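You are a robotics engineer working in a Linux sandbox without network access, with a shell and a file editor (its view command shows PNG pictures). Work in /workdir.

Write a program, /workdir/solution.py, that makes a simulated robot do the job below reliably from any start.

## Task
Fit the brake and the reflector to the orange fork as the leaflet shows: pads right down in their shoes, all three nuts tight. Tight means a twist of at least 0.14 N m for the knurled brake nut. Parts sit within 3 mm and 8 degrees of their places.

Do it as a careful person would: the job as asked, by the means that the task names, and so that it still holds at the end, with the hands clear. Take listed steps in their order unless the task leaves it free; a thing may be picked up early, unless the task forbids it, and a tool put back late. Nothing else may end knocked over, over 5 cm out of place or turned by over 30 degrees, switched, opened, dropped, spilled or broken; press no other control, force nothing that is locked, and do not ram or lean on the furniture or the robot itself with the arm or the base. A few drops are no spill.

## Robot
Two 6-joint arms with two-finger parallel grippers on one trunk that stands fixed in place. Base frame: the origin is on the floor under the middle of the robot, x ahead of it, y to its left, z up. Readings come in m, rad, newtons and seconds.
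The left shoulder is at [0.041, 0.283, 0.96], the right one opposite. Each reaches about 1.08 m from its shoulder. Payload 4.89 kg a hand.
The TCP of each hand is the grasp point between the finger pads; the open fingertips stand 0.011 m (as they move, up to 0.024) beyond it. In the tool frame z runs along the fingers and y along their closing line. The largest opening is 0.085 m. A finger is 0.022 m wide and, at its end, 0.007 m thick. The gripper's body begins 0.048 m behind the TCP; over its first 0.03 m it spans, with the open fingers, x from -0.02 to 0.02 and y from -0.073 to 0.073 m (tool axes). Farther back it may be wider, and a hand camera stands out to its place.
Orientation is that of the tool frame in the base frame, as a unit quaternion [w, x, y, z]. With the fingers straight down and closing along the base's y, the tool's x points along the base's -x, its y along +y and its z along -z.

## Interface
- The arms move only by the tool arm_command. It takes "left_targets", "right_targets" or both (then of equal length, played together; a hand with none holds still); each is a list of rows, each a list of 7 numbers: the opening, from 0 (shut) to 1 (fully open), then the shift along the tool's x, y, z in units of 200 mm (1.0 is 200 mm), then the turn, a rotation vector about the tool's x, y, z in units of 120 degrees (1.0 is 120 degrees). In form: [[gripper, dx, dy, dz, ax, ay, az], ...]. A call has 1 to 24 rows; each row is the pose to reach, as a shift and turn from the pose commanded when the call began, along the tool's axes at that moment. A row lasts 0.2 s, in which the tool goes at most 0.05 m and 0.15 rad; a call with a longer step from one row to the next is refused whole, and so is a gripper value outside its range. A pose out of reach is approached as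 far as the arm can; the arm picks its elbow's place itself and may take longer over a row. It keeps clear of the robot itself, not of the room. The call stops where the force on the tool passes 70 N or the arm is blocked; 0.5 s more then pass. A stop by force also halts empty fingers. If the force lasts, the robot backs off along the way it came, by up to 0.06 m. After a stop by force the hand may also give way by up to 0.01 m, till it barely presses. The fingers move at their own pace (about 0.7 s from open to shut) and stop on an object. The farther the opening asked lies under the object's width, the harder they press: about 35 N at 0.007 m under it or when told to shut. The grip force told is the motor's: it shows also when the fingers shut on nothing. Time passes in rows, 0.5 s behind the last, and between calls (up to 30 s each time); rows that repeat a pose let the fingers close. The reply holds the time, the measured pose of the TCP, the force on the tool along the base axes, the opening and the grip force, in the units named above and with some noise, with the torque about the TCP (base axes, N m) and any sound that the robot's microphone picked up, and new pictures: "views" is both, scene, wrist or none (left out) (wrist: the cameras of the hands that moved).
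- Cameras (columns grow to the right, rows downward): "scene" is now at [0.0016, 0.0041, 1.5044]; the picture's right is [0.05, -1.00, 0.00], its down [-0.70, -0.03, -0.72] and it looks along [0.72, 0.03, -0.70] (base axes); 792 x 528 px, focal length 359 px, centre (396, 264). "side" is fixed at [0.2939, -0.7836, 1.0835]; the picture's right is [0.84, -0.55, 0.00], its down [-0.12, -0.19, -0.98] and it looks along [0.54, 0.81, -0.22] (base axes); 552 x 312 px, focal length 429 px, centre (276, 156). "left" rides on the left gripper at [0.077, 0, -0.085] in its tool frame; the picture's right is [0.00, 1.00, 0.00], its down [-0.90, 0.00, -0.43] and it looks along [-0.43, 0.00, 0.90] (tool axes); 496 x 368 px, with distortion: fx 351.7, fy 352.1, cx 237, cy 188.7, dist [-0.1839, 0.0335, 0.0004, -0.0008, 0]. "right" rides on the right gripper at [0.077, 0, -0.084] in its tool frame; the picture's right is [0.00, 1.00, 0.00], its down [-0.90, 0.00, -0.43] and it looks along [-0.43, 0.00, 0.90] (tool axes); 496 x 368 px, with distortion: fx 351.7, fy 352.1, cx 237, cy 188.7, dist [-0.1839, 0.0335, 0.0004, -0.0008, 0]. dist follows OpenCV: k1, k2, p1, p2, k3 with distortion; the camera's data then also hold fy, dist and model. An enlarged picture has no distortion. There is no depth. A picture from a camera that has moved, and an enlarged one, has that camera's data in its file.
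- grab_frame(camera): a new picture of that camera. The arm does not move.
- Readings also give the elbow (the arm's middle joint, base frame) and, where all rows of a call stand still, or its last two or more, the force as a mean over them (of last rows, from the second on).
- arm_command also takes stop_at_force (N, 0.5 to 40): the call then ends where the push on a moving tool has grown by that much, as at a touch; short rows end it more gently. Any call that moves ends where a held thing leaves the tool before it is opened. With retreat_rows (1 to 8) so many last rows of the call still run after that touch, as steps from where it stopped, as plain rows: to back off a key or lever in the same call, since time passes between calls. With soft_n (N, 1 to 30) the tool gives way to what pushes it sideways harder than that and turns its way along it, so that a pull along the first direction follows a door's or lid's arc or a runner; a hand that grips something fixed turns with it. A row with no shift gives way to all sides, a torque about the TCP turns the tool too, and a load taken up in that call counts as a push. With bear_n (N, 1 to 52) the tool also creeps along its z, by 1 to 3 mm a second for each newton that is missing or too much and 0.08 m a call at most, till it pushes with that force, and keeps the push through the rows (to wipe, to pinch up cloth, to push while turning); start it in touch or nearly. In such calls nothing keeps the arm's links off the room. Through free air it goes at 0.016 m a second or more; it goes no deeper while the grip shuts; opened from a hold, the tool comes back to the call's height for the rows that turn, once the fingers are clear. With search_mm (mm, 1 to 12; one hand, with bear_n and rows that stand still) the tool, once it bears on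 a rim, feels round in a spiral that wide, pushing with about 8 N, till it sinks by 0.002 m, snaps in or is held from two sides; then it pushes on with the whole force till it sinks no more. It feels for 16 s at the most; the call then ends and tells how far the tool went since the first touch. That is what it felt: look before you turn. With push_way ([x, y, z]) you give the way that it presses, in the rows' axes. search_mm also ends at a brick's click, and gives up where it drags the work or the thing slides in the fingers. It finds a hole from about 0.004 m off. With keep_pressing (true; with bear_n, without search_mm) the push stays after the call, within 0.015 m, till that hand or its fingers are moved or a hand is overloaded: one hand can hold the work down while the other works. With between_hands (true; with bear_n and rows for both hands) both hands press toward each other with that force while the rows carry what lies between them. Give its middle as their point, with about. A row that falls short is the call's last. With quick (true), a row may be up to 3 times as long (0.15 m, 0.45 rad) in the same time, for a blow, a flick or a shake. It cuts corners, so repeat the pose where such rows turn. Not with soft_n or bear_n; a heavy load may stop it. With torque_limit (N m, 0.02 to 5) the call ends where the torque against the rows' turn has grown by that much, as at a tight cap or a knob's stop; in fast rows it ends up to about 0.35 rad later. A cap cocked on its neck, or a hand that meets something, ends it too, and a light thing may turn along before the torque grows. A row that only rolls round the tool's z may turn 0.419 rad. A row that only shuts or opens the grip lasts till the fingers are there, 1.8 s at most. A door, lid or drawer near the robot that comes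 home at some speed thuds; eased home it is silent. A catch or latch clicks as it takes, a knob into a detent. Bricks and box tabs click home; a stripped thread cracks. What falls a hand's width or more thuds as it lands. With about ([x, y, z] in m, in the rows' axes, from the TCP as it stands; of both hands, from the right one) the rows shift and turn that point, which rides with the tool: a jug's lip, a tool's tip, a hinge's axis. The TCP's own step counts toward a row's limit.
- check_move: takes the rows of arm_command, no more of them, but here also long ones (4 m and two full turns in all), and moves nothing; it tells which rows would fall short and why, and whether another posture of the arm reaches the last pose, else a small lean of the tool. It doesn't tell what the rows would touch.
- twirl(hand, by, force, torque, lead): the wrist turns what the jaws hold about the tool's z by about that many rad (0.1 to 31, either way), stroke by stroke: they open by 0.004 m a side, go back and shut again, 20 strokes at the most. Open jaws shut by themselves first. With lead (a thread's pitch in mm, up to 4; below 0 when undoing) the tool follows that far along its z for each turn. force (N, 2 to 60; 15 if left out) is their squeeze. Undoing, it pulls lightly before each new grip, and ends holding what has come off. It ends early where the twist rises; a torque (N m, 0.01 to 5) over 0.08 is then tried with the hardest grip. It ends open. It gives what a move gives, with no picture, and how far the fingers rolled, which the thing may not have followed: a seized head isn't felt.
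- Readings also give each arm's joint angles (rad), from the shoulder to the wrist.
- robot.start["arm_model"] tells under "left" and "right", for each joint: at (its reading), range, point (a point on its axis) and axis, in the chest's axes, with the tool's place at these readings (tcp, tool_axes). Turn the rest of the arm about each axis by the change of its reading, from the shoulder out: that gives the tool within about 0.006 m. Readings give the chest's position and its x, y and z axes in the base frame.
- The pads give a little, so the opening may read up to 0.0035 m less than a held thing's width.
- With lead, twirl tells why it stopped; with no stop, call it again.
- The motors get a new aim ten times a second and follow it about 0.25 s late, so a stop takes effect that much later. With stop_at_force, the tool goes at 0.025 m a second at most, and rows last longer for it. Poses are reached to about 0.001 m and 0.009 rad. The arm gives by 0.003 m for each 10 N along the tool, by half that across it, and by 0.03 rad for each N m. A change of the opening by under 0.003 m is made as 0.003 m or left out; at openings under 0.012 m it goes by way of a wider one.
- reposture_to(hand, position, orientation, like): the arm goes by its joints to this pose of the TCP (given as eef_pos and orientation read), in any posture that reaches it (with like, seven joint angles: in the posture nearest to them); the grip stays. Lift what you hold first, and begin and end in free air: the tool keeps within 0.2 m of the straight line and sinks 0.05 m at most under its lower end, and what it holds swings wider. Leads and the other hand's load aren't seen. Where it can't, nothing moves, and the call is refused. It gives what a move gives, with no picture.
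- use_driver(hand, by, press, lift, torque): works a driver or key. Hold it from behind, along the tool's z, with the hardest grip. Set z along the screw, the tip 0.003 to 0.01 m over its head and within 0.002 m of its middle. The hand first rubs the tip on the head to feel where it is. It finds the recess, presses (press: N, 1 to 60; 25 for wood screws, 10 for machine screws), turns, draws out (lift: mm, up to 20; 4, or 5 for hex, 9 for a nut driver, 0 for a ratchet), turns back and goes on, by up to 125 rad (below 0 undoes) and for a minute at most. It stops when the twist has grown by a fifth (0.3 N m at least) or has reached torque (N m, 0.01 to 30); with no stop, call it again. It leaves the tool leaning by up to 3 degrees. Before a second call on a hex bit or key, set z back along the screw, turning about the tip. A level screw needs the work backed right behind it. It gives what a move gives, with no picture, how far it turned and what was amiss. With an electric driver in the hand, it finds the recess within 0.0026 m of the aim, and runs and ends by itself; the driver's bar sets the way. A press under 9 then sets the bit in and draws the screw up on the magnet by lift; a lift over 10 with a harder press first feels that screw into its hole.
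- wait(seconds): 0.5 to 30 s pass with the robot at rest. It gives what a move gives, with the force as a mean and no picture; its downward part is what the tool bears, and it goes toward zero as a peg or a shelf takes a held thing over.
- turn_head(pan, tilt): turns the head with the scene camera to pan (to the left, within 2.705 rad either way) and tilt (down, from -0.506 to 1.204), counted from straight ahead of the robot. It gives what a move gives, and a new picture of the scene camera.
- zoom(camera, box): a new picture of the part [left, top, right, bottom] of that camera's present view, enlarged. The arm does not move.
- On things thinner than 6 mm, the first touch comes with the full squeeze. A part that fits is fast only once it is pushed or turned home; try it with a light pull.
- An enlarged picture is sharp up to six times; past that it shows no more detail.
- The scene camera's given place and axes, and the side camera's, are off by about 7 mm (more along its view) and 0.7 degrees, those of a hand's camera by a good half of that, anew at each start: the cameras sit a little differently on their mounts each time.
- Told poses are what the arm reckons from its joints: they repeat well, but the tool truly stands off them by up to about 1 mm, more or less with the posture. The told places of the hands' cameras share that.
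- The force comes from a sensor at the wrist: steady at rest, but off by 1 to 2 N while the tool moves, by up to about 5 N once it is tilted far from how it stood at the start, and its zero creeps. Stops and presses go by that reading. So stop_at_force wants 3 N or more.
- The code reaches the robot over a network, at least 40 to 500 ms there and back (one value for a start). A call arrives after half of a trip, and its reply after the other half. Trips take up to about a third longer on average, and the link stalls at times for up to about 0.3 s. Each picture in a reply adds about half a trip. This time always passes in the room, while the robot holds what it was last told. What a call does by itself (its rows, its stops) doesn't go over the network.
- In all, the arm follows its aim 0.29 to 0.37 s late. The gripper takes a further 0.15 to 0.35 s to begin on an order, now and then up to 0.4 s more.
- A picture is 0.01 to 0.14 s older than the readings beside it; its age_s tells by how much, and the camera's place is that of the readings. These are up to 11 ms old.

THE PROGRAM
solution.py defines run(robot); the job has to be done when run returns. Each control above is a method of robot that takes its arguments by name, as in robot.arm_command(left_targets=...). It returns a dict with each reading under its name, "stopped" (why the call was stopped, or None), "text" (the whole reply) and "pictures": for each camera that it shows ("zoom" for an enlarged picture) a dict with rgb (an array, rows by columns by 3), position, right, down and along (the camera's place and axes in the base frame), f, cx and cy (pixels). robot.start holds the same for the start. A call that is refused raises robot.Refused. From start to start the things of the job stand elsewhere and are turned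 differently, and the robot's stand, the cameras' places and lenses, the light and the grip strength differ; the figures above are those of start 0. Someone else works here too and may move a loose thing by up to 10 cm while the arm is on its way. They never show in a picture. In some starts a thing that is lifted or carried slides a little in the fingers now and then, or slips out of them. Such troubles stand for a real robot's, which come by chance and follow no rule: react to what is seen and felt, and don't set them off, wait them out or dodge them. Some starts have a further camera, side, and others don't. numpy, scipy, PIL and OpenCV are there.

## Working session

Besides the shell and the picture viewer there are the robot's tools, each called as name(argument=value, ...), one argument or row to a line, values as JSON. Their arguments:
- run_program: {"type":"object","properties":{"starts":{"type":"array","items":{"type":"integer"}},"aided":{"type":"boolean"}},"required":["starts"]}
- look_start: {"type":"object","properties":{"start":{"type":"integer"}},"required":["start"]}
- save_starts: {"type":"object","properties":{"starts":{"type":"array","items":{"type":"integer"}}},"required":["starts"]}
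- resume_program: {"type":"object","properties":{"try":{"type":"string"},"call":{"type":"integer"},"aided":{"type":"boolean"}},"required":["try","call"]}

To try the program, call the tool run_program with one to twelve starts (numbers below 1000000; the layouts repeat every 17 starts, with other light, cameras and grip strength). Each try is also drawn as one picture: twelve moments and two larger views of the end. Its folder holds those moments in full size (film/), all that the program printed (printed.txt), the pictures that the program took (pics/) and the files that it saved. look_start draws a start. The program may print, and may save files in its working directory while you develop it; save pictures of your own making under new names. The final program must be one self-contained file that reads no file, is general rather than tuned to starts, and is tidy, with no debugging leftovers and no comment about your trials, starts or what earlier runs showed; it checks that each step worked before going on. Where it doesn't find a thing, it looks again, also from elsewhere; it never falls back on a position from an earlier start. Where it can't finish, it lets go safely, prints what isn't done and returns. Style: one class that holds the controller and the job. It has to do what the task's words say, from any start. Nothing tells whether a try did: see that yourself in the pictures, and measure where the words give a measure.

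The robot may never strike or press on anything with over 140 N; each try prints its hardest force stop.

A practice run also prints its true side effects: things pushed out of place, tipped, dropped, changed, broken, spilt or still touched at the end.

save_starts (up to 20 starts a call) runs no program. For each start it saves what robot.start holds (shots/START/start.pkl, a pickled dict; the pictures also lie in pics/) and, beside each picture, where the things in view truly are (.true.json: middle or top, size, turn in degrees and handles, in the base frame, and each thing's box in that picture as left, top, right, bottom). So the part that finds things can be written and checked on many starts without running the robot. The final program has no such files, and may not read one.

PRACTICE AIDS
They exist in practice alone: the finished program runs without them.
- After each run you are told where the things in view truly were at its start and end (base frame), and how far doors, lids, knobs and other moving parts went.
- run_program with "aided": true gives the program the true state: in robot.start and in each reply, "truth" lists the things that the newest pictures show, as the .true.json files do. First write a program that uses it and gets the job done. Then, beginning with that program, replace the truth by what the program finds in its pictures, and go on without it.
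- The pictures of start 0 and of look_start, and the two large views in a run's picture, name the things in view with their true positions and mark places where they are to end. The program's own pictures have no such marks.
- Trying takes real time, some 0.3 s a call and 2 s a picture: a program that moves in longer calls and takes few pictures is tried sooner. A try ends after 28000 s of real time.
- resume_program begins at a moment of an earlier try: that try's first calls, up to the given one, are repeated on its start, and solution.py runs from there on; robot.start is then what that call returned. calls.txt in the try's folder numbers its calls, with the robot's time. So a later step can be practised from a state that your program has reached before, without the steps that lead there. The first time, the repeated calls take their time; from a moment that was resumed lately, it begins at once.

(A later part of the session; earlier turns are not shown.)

run_program(
  starts=[0,11,7],
  aided=true,
)

```text
start 0: the program ran to its end; ended at 695 s after 323 calls; force stops 0; side effects: none; picture: runs/023_start0/film.png
truly, at the start (base frame, m): cradle brake arm middle [0.73, 0.344, 0.743], turned 16.0 degrees; clamp brake arm middle [0.689, -0.214, 0.745], turned -92.0 degrees; brake pad middle [0.71, 0.13, 0.769], turned -90.0 degrees; boss washer middle [0.7, 0.03, 0.752], turned -90.0 degrees; booster sleeve middle [0.755, 0.03, 0.757], turned -90.0 degrees; brake pad middle [0.71, 0.085, 0.769], turned -90.0 degrees; boss washer middle [0.7, -0.018, 0.752], turned -90.0 degrees; booster sleeve middle [0.755, -0.018, 0.757], turned -90.0 degrees; brake booster middle [0.885, 0.309, 0.753], turned -90.0 degrees; white reflector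 middle [0.885, -0.393, 0.754], turned -90.0 degrees; knurled brake nut middle [0.725, -0.085, 0.756], turned -90.0 degrees; knurled brake nut middle [0.725, -0.135, 0.756], turned -90.0 degrees; knurled brake nut middle [0.726, -0.185, 0.756], turned -83.0 degrees
truly, at the end (base frame, m): cradle brake arm middle [0.73, 0.344, 0.743], turned 16.0 degrees; clamp brake arm middle [0.687, -0.214, 0.745], turned -91.0 degrees; brake pad middle [0.71, 0.13, 0.769], turned -90.0 degrees; boss washer middle [0.7, 0.03, 0.752], turned -90.0 degrees; booster sleeve middle [0.755, 0.03, 0.757], turned -90.0 degrees; brake pad middle [0.71, 0.085, 0.769], turned -90.0 degrees; boss washer middle [0.7, -0.018, 0.752], turned -90.0 degrees; booster sleeve middle [0.755, -0.018, 0.757], turned -90.0 degrees; brake booster middle [0.885, 0.309, 0.753], turned -90.0 degrees; white reflector middle [0.884, -0.196, 0.812], turned -90.0 degrees; knurled brake nut middle [0.725, -0.085, 0.756], turned -90.0 degrees; knurled brake nut middle [0.725, -0.135, 0.756], turned -90.0 degrees; knurled brake nut middle [0.885, -0.169, 0.815], turned -108.0 degrees; fork jig middle [0.885, -0.037, 0.793], turned -90.0 degrees; brake board middle [0.81, -0.035, 0.759], turned -90.0 degrees; leaflet middle [1.146, -0.08, 0.863], turned -90.0 degrees
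 stop 0 went -20 t -0.00 -0.01 -0.10 dF [0.1 0.1 0. ] [-0.3  1.   0.2] (-107.0, [0.885, -0.169, 0.815]) grip 25.9 18.0
  lim 0.3 gap 9 stop 0 went -20 t -0.03 -0.01 -0.08 dF [ 1.5  0.6 -0.1] [-1.1 -0.3 -0.1] (-106.0, [0.885, -0.169, 0.815]) grip 25.0 18.0
redo
  lim 0.5 gap 9 stop 0 went 40 t -0.00 -0.00 0.17 dF [0.9 0.1 0. ] [ 0.3 -0.5  0. ] (-106.0, [0.885, -0.169, 0.815]) grip 23.7 18.0
  lim 0.5 gap 9 stop 0 went 40 t -0.01 -0.03 0.16 dF [0.3 0.6 0.8] [ 1.  -0.5  0.8] (-107.0, [0.885, -0.169, 0.815]) grip 24.3 18.0
  lim 0.5 gap 9 stop 0 went 40 t -0.00 -0.00 0.18 dF [1.  0.5 0.1] [ 0.  -1.2 -0.4] (-107.0, [0.885, -0.169, 0.815]) grip 24.4 17.5
  lim 0.5 gap 9 stop 0 went 39 t -0.00 -0.01 0.16 dF [0.8 0.2 0.3] [-0.4 -0.9  0.6] (-107.0, [0.885, -0.169, 0.815]) grip 24.3 17.5
  STOP call 312: the twist at the wrist rose to the torque asked for
TWIRL 0.2 time_s: 655.9
left_eef_pos: [0.5621, 0.4022, 1.0392]
left_orientation: [0.044, 0.894, -0.436, 0.09]
left_wrist_force: [1.6, -1.2, 0.0]
left_mean force: [1.7, -1.12, 0.09]
left_torque: [0.16, 0.21, -0.05]
left_finger_gap: 0.0852
left_grasp_force: 0.1
left_joint angles: [-0.33, -0.051, 0.0, 1.918, 1.936, 1.381, 1.909]
left_elbow: [0.0419, 0.406, 1.3841]
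right_eef_pos: [0.885, -0.1689, 0.8361]
right_orientation: [-0.001 (-107.0, [0.885, -0.169, 0.815])
TWIRL 0.3 time_s: 676.4
left_eef_pos: [0.562, 0.4022, 1.0393]
left_orientation: [0.044, 0.894, -0.436, 0.09]
left_wrist_force: [1.9, -1.1, -0.2]
left_mean force: [1.64, -1.07, 0.0]
left_torque: [0.14, 0.24, -0.05]
left_finger_gap: 0.0852
left_grasp_force: 0.0
left_joint angles: [-0.33, -0.051, 0.0, 1.918, 1.936, 1.381, 1.909]
left_elbow: [0.0419, 0.406, 1.3841]
right_eef_pos: [0.885, -0.1693, 0.8371]
right_orientation: [0.002, (-108.0, [0.885, -0.169, 0.815])
TWIRL 0.45 time_s: 687.0
left_eef_pos: [0.5621, 0.4022, 1.0392]
left_orientation: [0.044, 0.894, -0.436, 0.09]
left_wrist_force: [1.7, -0.9, 0.1]
left_mean force: [1.64, -1.04, 0.02]
left_torque: [0.13, 0.22, -0.05]
left_finger_gap: 0.0852
left_grasp_force: 0.0
left_joint angles: [-0.33, -0.051, 0.0, 1.918, 1.936, 1.381, 1.909]
left_elbow: [0.0419, 0.406, 1.3841]
right_eef_pos: [0.8849, -0.1688, 0.8374]
right_orientation: [0.0, (-108.0, [0.885, -0.169, 0.815])
  fit027 measure_base q=0.63 [ 0.3  0.7  0.7  0.   0.  -0. ]
  fit028 check_seat q=0.82 [ 0.1  0.   0.2  0.4 -0.  -0. ]
323 t=695 check_seat nut:  gap 70.3 F [ 0.5  1.1 -1.5] (3s)
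[134.95   0.11  71.19]

start 11: the program ran to its end; ended at 589 s after 325 calls; force stops 0; side effects: none; picture: runs/023_start11/film.png
truly, at the start (base frame, m): cradle brake arm middle [0.826, 0.404, 0.743], turned 179.0 degrees; clamp brake arm middle [0.745, -0.298, 0.741], turned -128.0 degrees; brake pad middle [0.81, 0.18, 0.769], turned -90.0 degrees; boss washer middle [0.8, 0.08, 0.752], turned -90.0 degrees; booster sleeve middle [0.855, 0.08, 0.757], turned -90.0 degrees; brake pad middle [0.81, 0.135, 0.769], turned -90.0 degrees; booster sleeve middle [0.855, 0.032, 0.757], turned -90.0 degrees; brake booster middle [0.985, 0.359, 0.753], turned -90.0 degrees; white reflector middle [0.985, -0.343, 0.754], turned -90.0 degrees; knurled brake nut middle [0.825, -0.035, 0.756], turned -90.0 degrees; knurled brake nut middle [0.825, -0.085, 0.756], turned -90.0 degrees; knurled brake nut middle [0.825, -0.135, 0.756], turned -90.0 degrees
truly, at the end (base frame, m): cradle brake arm middle [0.825, 0.404, 0.743], turned 179.0 degrees; clamp brake arm middle [0.744, -0.298, 0.741], turned -128.0 degrees; brake pad middle [0.809, 0.18, 0.769], turned -90.0 degrees; boss washer middle [0.799, 0.08, 0.752], turned -90.0 degrees; booster sleeve middle [0.854, 0.08, 0.757], turned -90.0 degrees; brake pad middle [0.809, 0.135, 0.769], turned -90.0 degrees; booster sleeve middle [0.854, 0.032, 0.757], turned -90.0 degrees; brake booster middle [0.984, 0.359, 0.753], turned -90.0 degrees; white reflector middle [0.984, -0.147, 0.812], turned -90.0 degrees; knurled brake nut middle [0.824, -0.035, 0.756], turned -90.0 degrees; knurled brake nut middle [0.824, -0.085, 0.756], turned -90.0 degrees; knurled brake nut middle [0.984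, -0.12, 0.815], turned 49.0 degrees; fork jig middle [0.984, 0.012, 0.793], turned -90.0 degrees; leaflet middle [1.208, -0.024, 0.863], turned -87.0 degrees; brake board middle [0.909, 0.015, 0.759], turned -90.0 degrees
, -0.12, 0.815]) grip 24.8 17.5
  STOP call 249: stopped in row 18 (right hand): the torque grew by the amount asked; the commanded pose is now the measured on
  lim 0.2 gap 9 stop 1 went 38 t 0.16 0.11 -0.02 dF [-0.2 -2.6  0.5] [ 0.8 -1.4  0.9] (50.0, [0.985, -0.12, 0.815]) grip 25.4 17.5
  lim 0.25 gap 9 stop 0 went 40 t 0.17 0.12 0.21 dF [-0.1  0.4  0.3] [ 3.7 -3.5  0.9] (50.0, [0.985, -0.12, 0.815]) grip 25.2 17.5
  lim 0.3 gap 9 stop 0 went 40 t 0.13 0.21 0.20 dF [ 1.1 -0.4  0.7] [ 4.1 -3.7  1.5] (50.0, [0.985, -0.12, 0.815]) grip 24.9 17.5
profile
[0.21 0.23 0.3  0.26 0.32 0.36 0.36 0.3  0.21 0.28 0.25 0.15 0.11 0.15 0.19 0.23 0.15 0.1  0.13 0.03] (48.0, [0.984, -0.12, 0.815])
undo
  STOP call 282: stopped in row 2 (right hand): the torque grew by the amount asked; the commanded pose is now the measured one
  lim 0.08 gap 9 stop 1 went 0 t 0.02 0.08 0.05 dF [ 2.1 -2.2  0.4] [ 0.2 -0.7  0.4] (48.0, [0.984, -0.12, 0.815]) grip 26.5 17.5
  STOP call 286: stopped in row 2 (right hand): the torque grew by the amount asked; the commanded pose is now the measured one
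  lim 0.12 gap 9 stop 1 went -0 t 0.06 -0.03 0.07 dF [0.3 0.  0.4] [0.2 0.8 0.5] (48.0, [0.984, -0.12, 0.815]) grip 26.2 17.5
  lim 0.16 gap 9 stop 0 went -20 t 0.07 0.01 0.04 dF [-0.5  0.  -0.2] [-0.5  0.2 -0.6] (48.0, [0.984, -0.12, 0.815]) grip 25.5 17.5
  lim 0.2 gap 9 stop 0 went -20 t 0.06 0.02 0.08 dF [ 1.2 -1.7  0.4] [ 1.2  3.7 -0.5] (49.0, [0.984, -0.12, 0.815]) grip 25.0 17.5
  lim 0.25 gap 9 stop 0 went -20 t 0.10 0.05 0.07 dF [-0.2  0.3 -0.3] [ 0.8  0.7 -0.5] (49.0, [0.984, -0.12, 0.815]) grip 24.8 17.5
  lim 0.3 gap 9 stop 0 went -20 t 0.06 0.03 0.07 dF [ 0.8 -1.6  0.2] [4.3 1.5 0.2] (49.0, [0.984, -0.12, 0.815]) grip 25.3 17.5
redo
  lim 0.5 gap 9 stop 0 went 40 t 0.15 0.15 0.17 dF [-0.1  0.1  0.2] [ 4.1 -0.5  1.3] (49.0, [0.984, -0.12, 0.815]) grip 24.6 17.5
  lim 0.5 gap 9 stop 0 went 40 t 0.21 0.19 0.20 dF [ 0.4 -0.2  0.4] [ 2.1 -2.5  1.5] (49.0, [0.984, -0.12, 0.815]) grip 24.6 17.5
  lim 0.5 gap 9 stop 0 went 40 t 0.12 0.13 0.23 dF [1.6 0.1 0.4] [ 3.8 -3.4  1.6] (49.0, [0.984, -0.12, 0.815]) grip 24.6 17.5
  lim 0.5 gap 9 stop 0 went 40 t 0.20 0.15 0.20 dF [-0.2 -0.2  0.5] [ 1.5 -2.6  1.8] (49.0, [0.984, -0.12, 0.815]) grip 25.6 17.5
  fit030 measure_base q=0.51 [-0.2 -0.8 -0.4  0.  -0.  -0. ]
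  fit031 check_seat q=0.73 [-1.1 -0.7  0.8 -0.1  0.4  0. ]
325 t=589 check_seat nut:  gap 70.0 F [2.4 1.2 0.3] (3s)
[135.73  -1.16  71.75]

start 7: the program ran to its end; ended at 621 s after 313 calls; force stops 0; side effects: none; picture: runs/023_start7/film.png
truly, at the start (base frame, m): cradle brake arm middle [0.737, 0.343, 0.77], turned 122.0 degrees; clamp brake arm middle [0.761, -0.267, 0.77], turned -13.0 degrees; brake pad middle [0.71, 0.23, 0.769], turned -90.0 degrees; boss washer middle [0.7, 0.13, 0.752], turned -90.0 degrees; booster sleeve middle [0.755, 0.13, 0.757], turned -90.0 degrees; brake pad middle [0.71, 0.185, 0.769], turned -90.0 degrees; boss washer middle [0.7, 0.082, 0.752], turned -90.0 degrees; booster sleeve middle [0.755, 0.082, 0.757], turned -90.0 degrees; brake booster middle [0.885, 0.409, 0.753], turned -90.0 degrees; white reflector middle [0.885, -0.293, 0.754], turned -90.0 degrees; knurled brake nut middle [0.725, 0.015, 0.756], turned -90.0 degrees; knurled brake nut middle [0.725, -0.035, 0.756], turned -90.0 degrees; knurled brake nut middle [0.725, -0.085, 0.756], turned -90.0 degrees
truly, at the end (base frame, m): cradle brake arm middle [0.736, 0.343, 0.77], turned 122.0 degrees; clamp brake arm middle [0.761, -0.268, 0.77], turned -14.0 degrees; brake pad middle [0.71, 0.23, 0.769], turned -90.0 degrees; boss washer middle [0.7, 0.13, 0.752], turned -90.0 degrees; booster sleeve middle [0.755, 0.13, 0.757], turned -90.0 degrees; brake pad middle [0.71, 0.185, 0.769], turned -90.0 degrees; boss washer middle [0.7, 0.082, 0.752], turned -90.0 degrees; booster sleeve middle [0.755, 0.082, 0.757], turned -90.0 degrees; brake booster middle [0.885, 0.409, 0.753], turned -90.0 degrees; white reflector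 middle [0.884, -0.097, 0.812], turned -90.0 degrees; knurled brake nut middle [0.725, 0.015, 0.756], turned -90.0 degrees; knurled brake nut middle [0.725, -0.035, 0.756], turned -90.0 degrees; knurled brake nut middle [0.884, -0.069, 0.815], turned 85.0 degrees; fork jig middle [0.885, 0.062, 0.793], turned -90.0 degrees; brake board middle [0.81, 0.065, 0.759], turned -90.0 degrees; leaflet middle [1.144, 0.019, 0.863], turned -84.0 degrees
.7 0.2 0.1] [-0.5 -0.7  0.4] (87.0, [0.884, -0.07, 0.815]) grip 27.8 17.6
  lim 0.3 gap 9 stop 0 went -20 t 0.01 0.00 -0.10 dF [-0.4  0.1  0.2] [-0.7 -0.3 -0.2] (88.0, [0.884, -0.07, 0.815]) grip 28.4 17.6
redo
  lim 0.5 gap 9 stop 0 went 39 t 0.01 0.02 0.20 dF [-2.1 -0.6  0.4] [ 0.   0.5 -0.3] (87.0, [0.884, -0.07, 0.815]) grip 28.4 17.6
  lim 0.5 gap 9 stop 0 went 40 t -0.01 -0.02 0.20 dF [-1.1 -0.2  0. ] [ 0.6 -0.4  0.1] (87.0, [0.884, -0.07, 0.815]) grip 28.8 17.6
  lim 0.5 gap 9 stop 0 went 40 t 0.02 -0.03 0.20 dF [-0.9 -1.   0.4] [0.7 0.  0.1] (87.0, [0.884, -0.07, 0.815]) grip 28.5 17.6
  lim 0.5 gap 9 stop 0 went 40 t 0.01 0.03 0.17 dF [-1.9 -0.9  0.6] [0.6 0.1 2.7] (87.0, [0.884, -0.07, 0.815]) grip 29.0 17.6
  STOP call 302: the twist at the wrist rose to the torque asked for
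TWIRL 0.2 time_s: 573.7
left_eef_pos: [0.5603, 0.3999, 1.0397]
left_orientation: [0.043, 0.896, -0.432, 0.088]
left_wrist_force: [-0.2, -0.7, 0.2]
left_mean force: [-0.29, -0.87, -0.01]
left_torque: [0.06, -0.08, 0.04]
left_finger_gap: 0.0851
left_grasp_force: 0.0
left_joint angles: [-0.326, -0.054, 0.0, 1.92, 1.932, 1.384, 1.923]
left_elbow: [0.04, 0.4061, 1.384]
right_eef_pos: [0.884, -0.069, 0.8351]
right_orientation: [0.00 (87.0, [0.884, -0.07, 0.815])
  STOP call 304: the twist at the wrist rose to the torque asked for
TWIRL 0.3 time_s: 588.7
left_eef_pos: [0.5603, 0.3999, 1.0397]
left_orientation: [0.043, 0.896, -0.432, 0.088]
left_wrist_force: [-0.4, -0.6, 0.1]
left_mean force: [-0.32, -0.74, 0.04]
left_torque: [0.06, -0.11, 0.03]
left_finger_gap: 0.0851
left_grasp_force: 0.0
left_joint angles: [-0.326, -0.054, 0.0, 1.92, 1.932, 1.384, 1.923]
left_elbow: [0.04, 0.4061, 1.384]
right_eef_pos: [0.8842, -0.0689, 0.8352]
right_orientation: [0.0 (87.0, [0.884, -0.07, 0.815])
TWIRL 0.45 time_s: 614.0
left_eef_pos: [0.5603, 0.3999, 1.0397]
left_orientation: [0.043, 0.896, -0.432, 0.088]
left_wrist_force: [-0.4, -0.8, 0.1]
left_mean force: [-0.43, -0.84, 0.13]
left_torque: [0.08, -0.11, 0.03]
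left_finger_gap: 0.0851
left_grasp_force: 0.0
left_joint angles: [-0.326, -0.054, 0.0, 1.92, 1.932, 1.384, 1.923]
left_elbow: [0.04, 0.4061, 1.384]
right_eef_pos: [0.8839, -0.0693, 0.8345]
right_orientation: [0.0 (85.0, [0.884, -0.069, 0.815])
  fit027 measure_base q=0.52 [-0.2  0.4  0.3  0.   0.  -0. ]
  fit028 check_seat q=0.81 [ 0.4  0.3  0.9  0.3 -0.  -0. ]
313 t=621 check_seat nut:  gap 70.3 F [ 0.3 -0.1 -0.2] (3s)
[134.71   0.36  71.86]
```

```bash
cd /workdir; grep -v "^$\|^  STOP\|^left_\|^right_\|TWIRL" runs/023_start0/printed.txt | sed 's/grip.*//; s/, \[0\.[^]]*\])//; s/  */ /g' | cut -c1-150 | awk 'NR>8' | grep -v "^turns" | head -90; grep "^turns" runs/023_start0/printed.txt | awk 'NR%4==1'
```

```text
42 t=76 spot clamp arm: True gap 85.2 F [ 2.8 -2.2 -0.1] (5s)
 fit006 spot q=0.72 [ 1.5 0.6 -4. -5.3 0.3 -0.8]
 fit007 spot q=0.32 [-2.4 1. -4.9 8.7 2.6 -0.3]
 fit008 spot q=0.19 [ 1.1 -1.7 -0.4 5. -1. -1. ]
42 t=76 spot cradle arm: True gap 85.2 F [ 2.8 -2.2 -0.1] (5s)
42 t=76 survey : gap 85.2 F [ 2.8 -2.2 -0.1] (65s)
SAVED 42
42 t=76 route reflector: cost 0.39 right w52 seat fork [lean 33 az 90 camz 0.5 spare 89][lean 33 az 90 camz 0.5 spare 94] (0s)
 fit009 take q=0.65 [-0.9 -1.6 -0.1 -0.1 0. -0.2]
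49 t=102 take reflector: gap 52.0 F [ 0. -0.5 -2.6] (18s)
 fit010 measure_load q=0.64 [ 0.4 0. -0.4 0.1 -0.2 -0.1]
 fit011 measure_load q=0.63 [ 0.6 -0. -0.7 0. -0.4 -0.2]
 fit012 measure_load q=0.63 [ 0.6 0. -0.8 0. -0.4 -0.2]
 fit013 measure_base q=0.62 [-0.9 -1. 0.1 0. 0. -0. ]
62 t=122 line_up : gap 52.0 F [-1.1 -0.5 -2.4] (17s)
64 t=129 slide : True gap 52.0 F [-0.8 -1.1 -2.3] h 0.3 (9s)
 fit014 measure_load q=0.70 [ 0.1 -0.1 -0.4 0. -0. -0. ]
 fit015 measure_load q=0.65 [ 0.2 -0.1 -0.5 0. -0.2 0. ]
 fit016 measure_load q=0.65 [ 0.2 -0.1 -0.5 0. -0.2 0. ]
65 t=129 insert : True gap 52.0 F [-0.8 -1.1 -2.3] h 0.7 (10s)
67 t=133 let_go : gap 58.0 F [ 0. -1.3 -2.2] (4s)
 fit017 measure_base q=0.59 [ 0.1 -0.7 1.8 0. -0. 0. ]
 fit018 check_seat q=0.62 [-0.4 0.2 -1. 0.5 -0.6 -0.2]
71 t=136 check_seat reflector: gap 70.1 F [-0.9 -0.7 -2.6] (3s)
71 t=136 advance reflector: True gap 70.1 F [-0.9 -0.7 -2.6] (57s)
71 t=136 put_on reflector: gap 70.1 F [-0.9 -0.7 -2.6] (57s)
SAVED 71
71 t=136 route nut: cost 1.23 right w18 seat fork [lean 25 az 128 camz 0.4 spare 172][lean 25 az 113 camz 0.4 spare 35] (21s)
 fit019 take q=0.81 [ 0.6 -0.4 -0.2 -0. -0. -0. ]
77 t=169 take nut: gap 18.0 F [-0.9 -0.1 -2.1] (21s)
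 fit020 measure_load q=0.79 [ 0.2 0.7 0.5 -0.1 -0.1 0. ]
 fit021 measure_base q=0.62 [ 0.2 0.4 -0.9 -0. -0. 0. ]
87 t=182 line_up : gap 18.0 F [-1. -0.3 -2.8] (12s)
88 t=185 slide : True gap 18.0 F [-0.3 0.2 -1.6] h 6.8 (4s)
 fit022 measure_load q=0.78 [-0.3 -0.4 0.2 0. -0.1 -0. ]
89 t=185 insert : True gap 18.0 F [-0.3 0.2 -1.6] h 6.4 (5s)
91 t=190 catch_thread : True gap 18.0 F [-0.9 -1.8 -3.9] (10s)
93 t=193 let_go : gap 24.0 F [-0.2 -0.3 -2.7] (3s)
 fit023 measure_base q=0.65 [-0.4 0.1 0.3 0. 0. -0. ]
 fit024 check_seat q=0.85 [ 0.1 -0. 4.9 0. -0.1 -0. ]
97 t=197 check_seat nut: gap 70.8 F [-1.5 -0.7 -2.6] (4s)
nut [135. 0.14 75.89] True
SAVED 97
97 t=197 plan_strokes nut: right swing 40 lean 6 az -50 camz 0.1 spare 65 gap 70.8 F [-1.5 -0.7 -2.6] (1s)
 fit025 measure_base q=0.61 [-0.2 -0.8 -0.7 0. -0. 0. ]
 fit026 reach_nut q=0.81 [ 0.2 0.7 1.5 0. -0. -0. ]
h 6.40281684534807 (-128.0
SAVED 157
(35.0
 lim 0.15 gap 9 stop 0 went 30 t 0.01 -0.01 0.01 dF [ 0.3 -0.7 -0.3] [-3. -0.4 -0.4] (6.0 
 lim 0.15 gap 9 stop 0 went 30 t 0.01 0.00 0.03 dF [-3.3 0.3 0.7] [-0.9 0.3 0.2] (-23.0 
 lim 0.15 gap 9 stop 0 went 30 t 0.01 0.01 0.05 dF [-0.7 -2.3 0. ] [ 0.6 -1.1 3.3] (-52.0 
 lim 0.15 gap 9 stop 0 went 30 t -0.01 -0.00 0.03 dF [ 0.7 1.2 -0.1] [1.2 3. 1.1] (-81.0 
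 lim 0.15 gap 9 stop 1 went 20 t 0.01 0.01 -0.13 dF [1.1 1.7 0. ] [1.2 0.1 1.3] (-100.0 
 lim 0.15 gap 9 stop 1 went 1 t 0.01 -0.01 -0.12 dF [-1. -0.1 0.9] [-0.4 -0.2 0.9] (-100.0 
SAVED 182
open
 lim 0.05 gap 24 stop 0 went 40 t 0.01 0.01 -0.00 dF [ 0.3 -0.2 -0.1] [ 1.1 0.8 -0.1] (-100.0 
 lim 0.08 gap 24 stop 0 went 40 t -0.00 -0.01 -0.00 dF [ 0.2 -0.1 0.1] [-0.1 0.5 -0.1] (-100.0 
 lim 0.12 gap 24 stop 0 went 40 t -0.01 -0.01 0.01 dF [-0.5 0. 0.1] [-0.2 -0.8 1. ] (-100.0 
thresholds
 lim 0.15 gap 9 stop 1 went 1 t -0.01 -0.01 -0.07 dF [-2.3 -2.5 0.5] [ 0.6 -2.2 0.5] (-102.0 
 lim 0.15 gap 9 stop 1 went 1 t 0.01 -0.00 -0.08 dF [ 0.4 -0.1 0.1] [ 0.2 -0.2 -0.1] (-102.0 
 lim 0.2 gap 9 stop 1 went 32 t 0.02 0.03 -0.03 dF [ 0.1 -0.1 0.2] [-0.3 -0.2 0.2] (-102.0 
 lim 0.2 gap 9 stop 1 went 32 t -0.01 0.01 -0.06 dF [ 0.5 -0.1 0.1] [-0.1 0.3 0.1] (-102.0 
 lim 0.25 gap 9 stop 0 went 39 t 0.01 0.01 0.14 dF [ 0.6 -0.2 -0.1] [-0.2 -0.3 -0.7] (-102.0 
 lim 0.25 gap 9 stop 1 went 5 t -0.00 0.00 -0.09 dF [-1.5 -1.1 0.1] [-0.7 -0.3 0.1] (-104.0 
 lim 0.3 gap 9 stop 0 went 39 t -0.00 0.01 0.17 dF [0.4 0.6 0.1] [-0.8 0.6 0. ] (-104.0 
 lim 0.3 gap 9 stop 0 went 40 t -0.01 0.01 0.13 dF [-0.5 -0.6 0.2] [0.1 0. 0.3] (-104.0 
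 lim 0.4 gap 9 stop 0 went 40 t -0.00 -0.00 0.20 dF [ 0.6 -0.3 0. ] [-0.8 0.7 0.3] (-105.0 
slow
 lim 0.15 gap 9 stop 1 went 2 t -0.01 0.01 -0.10 dF [ 0. -0.8 0.4] [ 0.2 0.4 -0.7] (-105.0 
 lim 0.2 gap 9 stop 1 went 4 t -0.02 -0.00 -0.06 dF [0.2 0.3 0.4] [-0.4 -0.8 0.4] (-105.0 
 lim 0.25 gap 9 stop 0 went 39 t -0.01 -0.01 0.15 dF [-0.3 -0.2 1.1] [ 0.4 -0.6 -0.1] (-106.0 
 lim 0.3 gap 9 stop 0 went 39 t -0.01 0.00 0.16 dF [ 0.3 -1.5 -0.1] [-0.1 0.2 0.2] (-106.0 
profile
[-0.01 -0.01 0.16 0.23 0.24 0.24 0.2 0.18 0.13 0.12 0.09 0.1 0.17 0.18 0.24 0.24 0.14 0.14 0.12 0.01] (-107.0
undo
 lim 0.08 gap 9 stop 1 went -0 t 0.00 0.01 0.08 dF [-3.6 -2. 1. ] [ 0.9 -0.9 0.9] (-107.0 
 lim 0.12 gap 9 stop 1 went -0 t -0.01 -0.01 0.09 dF [1.1 0.1 0.1] [-0.8 1. 0. ] (-107.0 
 lim 0.16 gap 9 stop 1 went -1 t 0.01 -0.01 0.07 dF [ 0.4 -0.4 0.4] [ 1. 0.3 -1. ] (-107.0 
 lim 0.2 gap 9 stop 1 went -2 t -0.00 -0.01 0.05 dF [-0.3 0.2 0.4] [ 0.8 0.4 -0.3] (-107.0 
 lim 0.25 gap 9 stop 0 went -20 t -0.00 -0.01 -0.10 dF [0.1 0.1 0. ] [-0.3 1. 0.2] (-107.0 
 lim 0.3 gap 9 stop 0 went -20 t -0.03 -0.01 -0.08 dF [ 1.5 0.6 -0.1] [-1.1 -0.3 -0.1] (-106.0 
redo
 lim 0.5 gap 9 stop 0 went 40 t -0.00 -0.00 0.17 dF [0.9 0.1 0. ] [ 0.3 -0.5 0. ] (-106.0 
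 lim 0.5 gap 9 stop 0 went 40 t -0.01 -0.03 0.16 dF [0.3 0.6 0.8] [ 1. -0.5 0.8] (-107.0 
 lim 0.5 gap 9 stop 0 went 40 t -0.00 -0.00 0.18 dF [1. 0.5 0.1] [ 0. -1.2 -0.4] (-107.0 
 lim 0.5 gap 9 stop 0 went 39 t -0.00 -0.01 0.16 dF [0.8 0.2 0.3] [-0.4 -0.9 0.6] (-107.0 
 fit027 measure_base q=0.63 [ 0.3 0.7 0.7 0. 0. -0. ]
turns 0.22 t0 -0.00 t1 0.02 dF [0.1 1.1 0.1] 226.2 228
turns 1.11 t0 -0.00 t1 0.01 dF [-0.1  0.2  1.1] 255.0 277
turns 2.00 t0 -0.00 t1 0.03 dF [0.7 0.6 0.1] 283.2 323
turns 2.89 t0 -0.01 t1 -0.00 dF [ 0.3 -0.8  0.9] 313.5 371
turns 3.78 t0 0.01 t1 -0.01 dF [ 0.   0.1 -2.3] 343.2 421
turns 4.67 t0 0.01 t1 0.03 dF [-0.1 -2.5  1.2] 375.7 475
turns 5.56 t0 0.00 t1 0.03 dF [-1.4 -3.  -0.1] 404.5 525
```

```bash
cd /workdir && grep -v "^$\|^  STOP\|^left_\|^right_\|TWIRL\|  fit" runs/023_start11/printed.txt | sed 's/grip.*//; s/, \[0\.[^]]*\])//; s/  */ /g' | cut -c1-150 | awk 'NR>6' | grep -v "^turns" | head -64; grep "^turns" runs/023_start11/printed.txt | awk 'NR%4==1'; grep -A1 "^profile" runs/023_start7/printed.txt; grep "^$" -v runs/023_start11/printed.txt | grep "fit0[12]"
```

```text
SAVED 42
42 t=60 route reflector: cost 3.64 right w36 seat fork [lean 12 az 0 camz -0.2 spare 72][lean 12 az 0 camz -0.2 spare 32] (1s)
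50 t=89 take reflector: gap 36.3 F [0. 0.1 0.7] (19s)
58 t=97 line_up : gap 36.3 F [ 0.6 -0.1 -0.1] (8s)
59 t=102 slide : True gap 36.3 F [ 0.5 -0.4 1.5] h 4.9 (8s)
62 t=104 bear_down : True gap 36.3 F [ 0. -0.7 1.1] (6s)
63 t=106 slide : True gap 36.3 F [ 0.1 -0.2 1.6] h 0.6 (5s)
64 t=106 insert : True gap 36.3 F [ 0.1 -0.2 1.6] h 0.2 (19s)
66 t=110 let_go : gap 41.9 F [ 0.4 -0.1 0.1] (3s)
70 t=113 check_seat reflector: gap 70.0 F [-0.1 0.2 0.5] (3s)
70 t=113 advance reflector: True gap 70.0 F [-0.1 0.2 0.5] (56s)
70 t=113 put_on reflector: gap 70.0 F [-0.1 0.2 0.5] (56s)
SAVED 70
70 t=113 route nut: cost 0.22 right w18 seat fork [lean 32 az -75 camz 0.5 spare 86][lean 33 az 68 camz 0.5 spare 32] (1s)
76 t=126 take nut: gap 17.2 F [-0.5 -2.1 0.5] (9s)
85 t=141 line_up : gap 17.2 F [ 1.6 1.2 -0.1] (17s)
86 t=144 slide : True gap 17.2 F [0.6 1. 0.1] h 5.8 (5s)
87 t=144 insert : True gap 17.2 F [0.6 1. 0.1] h 5.5 (5s)
89 t=148 catch_thread : True gap 17.2 F [-0.2 -0.2 -3.2] (10s)
91 t=151 let_go : gap 23.8 F [1.5 0.6 0.4] (3s)
95 t=154 check_seat nut: gap 70.0 F [ 1.5 0.4 -0.1] (3s)
nut [135. 0.21 75.9 ] True
SAVED 95
95 t=154 plan_strokes nut: right swing 35 lean 48 az 50 camz -0.7 spare 89 gap 70.0 F [ 1.5 0.4 -0.1] (1s)
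h 6.436784776368199 (23.0
SAVED 161
(-122.0
 lim 0.15 gap 9 stop 0 went 30 t 0.15 0.16 0.10 dF [ 3.2 -1.5 0.1] [ 2.9 -3. 0.7] (-156.0 
 lim 0.15 gap 9 stop 0 went 30 t 0.12 0.09 0.11 dF [ 2.3 -1.4 0.4] [ 4.4 -1.6 0.9] (172.0 
 lim 0.15 gap 9 stop 0 went 30 t 0.17 0.16 0.09 dF [ 1.7 -1. 0.6] [ 4.4 -2.7 1.6] (141.0 
 lim 0.15 gap 9 stop 0 went 30 t 0.16 0.19 0.09 dF [ 1.4 -0.8 0.4] [ 4.2 -1.7 0.9] (111.0 
 lim 0.15 gap 9 stop 0 went 30 t 0.13 0.16 0.08 dF [ 2. -0.8 0.1] [ 4.8 -1.5 0.5] (80.0 
 lim 0.15 gap 9 stop 1 went 30 t 0.11 0.18 0.08 dF [ 1.8 -0.7 0.2] [ 1.2 -1.7 1.2] (54.0 
 lim 0.15 gap 9 stop 0 went 30 t 0.14 0.17 0.20 dF [ 1.8 -1.5 0.3] [ 6.7 -2.3 0.9] (52.0 
 lim 0.15 gap 9 stop 0 went 30 t 0.19 0.22 0.16 dF [ 2.7 -1. -0.4] [ 4.1 -1.7 1. ] (52.0 
SAVED 194
open
 lim 0.05 gap 24 stop 1 went 23 t 0.20 0.18 0.10 dF [-0.2 -0.1 -0.4] [-0.3 0.1 0.1] (52.0 
 lim 0.08 gap 24 stop 1 went 25 t 0.17 0.13 0.02 dF [-0.1 0.4 -0.1] [ 0.1 0.4 -0.5] (52.0 
 lim 0.12 gap 24 stop 0 went 40 t 0.18 0.12 0.08 dF [-0.5 0.6 0.2] [-0.6 -1.4 0.9] (52.0 
thresholds
 lim 0.15 gap 9 stop 1 went 40 t 0.17 0.19 -0.01 dF [2.8 0.1 0.5] [ 0.8 -2.4 1.3] (51.0 
 lim 0.15 gap 9 stop 1 went 38 t 0.15 0.10 0.07 dF [ 2.6 -0.2 0.7] [ 1.1 -2.6 1.6] (51.0 
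 lim 0.2 gap 9 stop 1 went 40 t 0.18 0.20 0.04 dF [ 3.2 -0.6 0.9] [ 1. -2.6 1. ] (51.0 
 lim 0.2 gap 9 stop 0 went 39 t 0.18 0.17 0.18 dF [ 1.8 -0.4 1. ] [ 1.6 -3.3 0.6] (51.0 
 lim 0.25 gap 9 stop 0 went 40 t 0.17 0.11 0.17 dF [ 2.5 -1.2 0.8] [ 1.1 -3.7 0.8] (51.0 
 lim 0.25 gap 9 stop 1 went 40 t 0.12 0.15 0.06 dF [ 0.4 -0.4 -0.1] [ 0.6 -2.3 1.4] (51.0 
 lim 0.3 gap 9 stop 0 went 40 t 0.18 0.11 0.20 dF [-0.4 0.5 0.4] [ 3.7 -3.3 1.6] (51.0 
 lim 0.3 gap 9 stop 0 went 40 t 0.22 0.20 0.25 dF [ 1.4 -0.9 0. ] [ 3. -3.4 1. ] (51.0 
 lim 0.4 gap 9 stop 0 went 40 t 0.14 0.16 0.18 dF [ 2.5 -1.2 0. ] [ 5.7 -3.5 2.3] (50.0 
slow
 lim 0.15 gap 9 stop 1 went 11 t 0.19 0.22 0.10 dF [ 3.2 -0.9 -0.5] [-0.3 -0.5 0. ] (50.0 
 lim 0.2 gap 9 stop 1 went 38 t 0.16 0.11 -0.02 dF [-0.2 -2.6 0.5] [ 0.8 -1.4 0.9] (50.0 
 lim 0.25 gap 9 stop 0 went 40 t 0.17 0.12 0.21 dF [-0.1 0.4 0.3] [ 3.7 -3.5 0.9] (50.0 
 lim 0.3 gap 9 stop 0 went 40 t 0.13 0.21 0.20 dF [ 1.1 -0.4 0.7] [ 4.1 -3.7 1.5] (50.0 
profile
[0.21 0.23 0.3 0.26 0.32 0.36 0.36 0.3 0.21 0.28 0.25 0.15 0.11 0.15 0.19 0.23 0.15 0.1 0.13 0.03] (48.0
undo
 lim 0.08 gap 9 stop 1 went 0 t 0.02 0.08 0.05 dF [ 2.1 -2.2 0.4] [ 0.2 -0.7 0.4] (48.0 
 lim 0.12 gap 9 stop 1 went -0 t 0.06 -0.03 0.07 dF [0.3 0. 0.4] [0.2 0.8 0.5] (48.0 
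 lim 0.16 gap 9 stop 0 went -20 t 0.07 0.01 0.04 dF [-0.5 0. -0.2] [-0.5 0.2 -0.6] (48.0 
 lim 0.2 gap 9 stop 0 went -20 t 0.06 0.02 0.08 dF [ 1.2 -1.7 0.4] [ 1.2 3.7 -0.5] (49.0 
 lim 0.25 gap 9 stop 0 went -20 t 0.10 0.05 0.07 dF [-0.2 0.3 -0.3] [ 0.8 0.7 -0.5] (49.0 
 lim 0.3 gap 9 stop 0 went -20 t 0.06 0.03 0.07 dF [ 0.8 -1.6 0.2] [4.3 1.5 0.2] (49.0 
turns 0.19 t0 0.19 t1 0.02 dF [ 3.2 -3.7  1.9] 176.6 187
turns 0.97 t0 0.23 t1 0.01 dF [4.8 0.4 2. ] 203.6 236
turns 1.75 t0 0.25 t1 0.05 dF [ 5.  -0.1  1.4] 231.0 287
turns 2.53 t0 0.18 t1 0.09 dF [ 5.2 -1.2  1.9] 258.8 340
turns 3.31 t0 0.20 t1 0.05 dF [ 6.2 -0.3  1.8] 285.9 390
turns 4.08 t0 0.22 t1 0.06 dF [ 4.7 -3.6  1.9] 314.7 446
turns 4.86 t0 0.23 t1 0.08 dF [ 4.1 -3.6  2.8] 342.0 496
profile
[ 0.   -0.01  0.12  0.21  0.25  0.3   0.33  0.3   0.29  0.21  0.2   0.16  0.14  0.12  0.14  0.23  0.18  0.12  0.12 -0.  ] (87.0, [0.884, -0.07, 0.815])
  fit010 measure_load q=0.53 [-2.  -1.2 -0.9  0.4  0.8  0.2]
  fit011 measure_load q=0.53 [-2.2 -1.1 -0.7  0.5  0.8  0.5]
  fit012 measure_load q=0.51 [-2.1 -1.1 -0.8  0.5  0.9  0.5]
  fit013 measure_base q=0.53 [-0.2 -0.8  0.3  0.   0.  -0. ]
  fit014 measure_load q=0.50 [ 0.5  0.8 -0.2 -0.1  1.3 -0.1]
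  fit015 measure_load q=0.47 [ 0.9  0.7 -0.7 -0.   1.7 -0.2]
  fit016 measure_load q=0.46 [ 0.9  0.9 -0.8 -0.5  3.9  0.2]
  fit017 measure_base q=0.55 [ 0.   0.   0.1  0.   0.  -0. ]
  fit018 check_seat q=0.54 [-0.4  0.1 -0.1 -0.4  1.  -0.2]
  fit019 check_seat q=0.54 [-0.4  0.1 -4.  -0.5  1.1 -0.2]
  fit020 check_seat q=0.55 [-0.5  0.1 -7.9 -0.5  1.1 -0.3]
  fit021 check_seat q=0.52 [ -0.8   0.  -11.4  -0.4   1.6  -0.1]
  fit022 take q=0.84 [-0.  -0.8 -0.2  0.1  0.   0. ]
  fit023 measure_load q=0.82 [-0.2 -0.6  0.1  0.  -0.3  0. ]
  fit024 measure_base q=0.74 [-0.4  0.8 -0.1 -0.   0.  -0. ]
  fit025 measure_load q=0.82 [-0.   0.2  0.3  0.  -0.3  0. ]
  fit026 measure_base q=0.60 [ 0.6 -0.   0.5  0.  -0.   0. ]
  fit027 check_seat q=0.74 [ 0.2  0.   4.9 -0.1  0.2 -0. ]
  fit028 measure_base q=0.70 [-0.1  0.  -0.7 -0.   0.   0. ]
  fit029 reach_nut q=0.76 [-0.2  0.1  1.5 -0.   0.   0. ]
```

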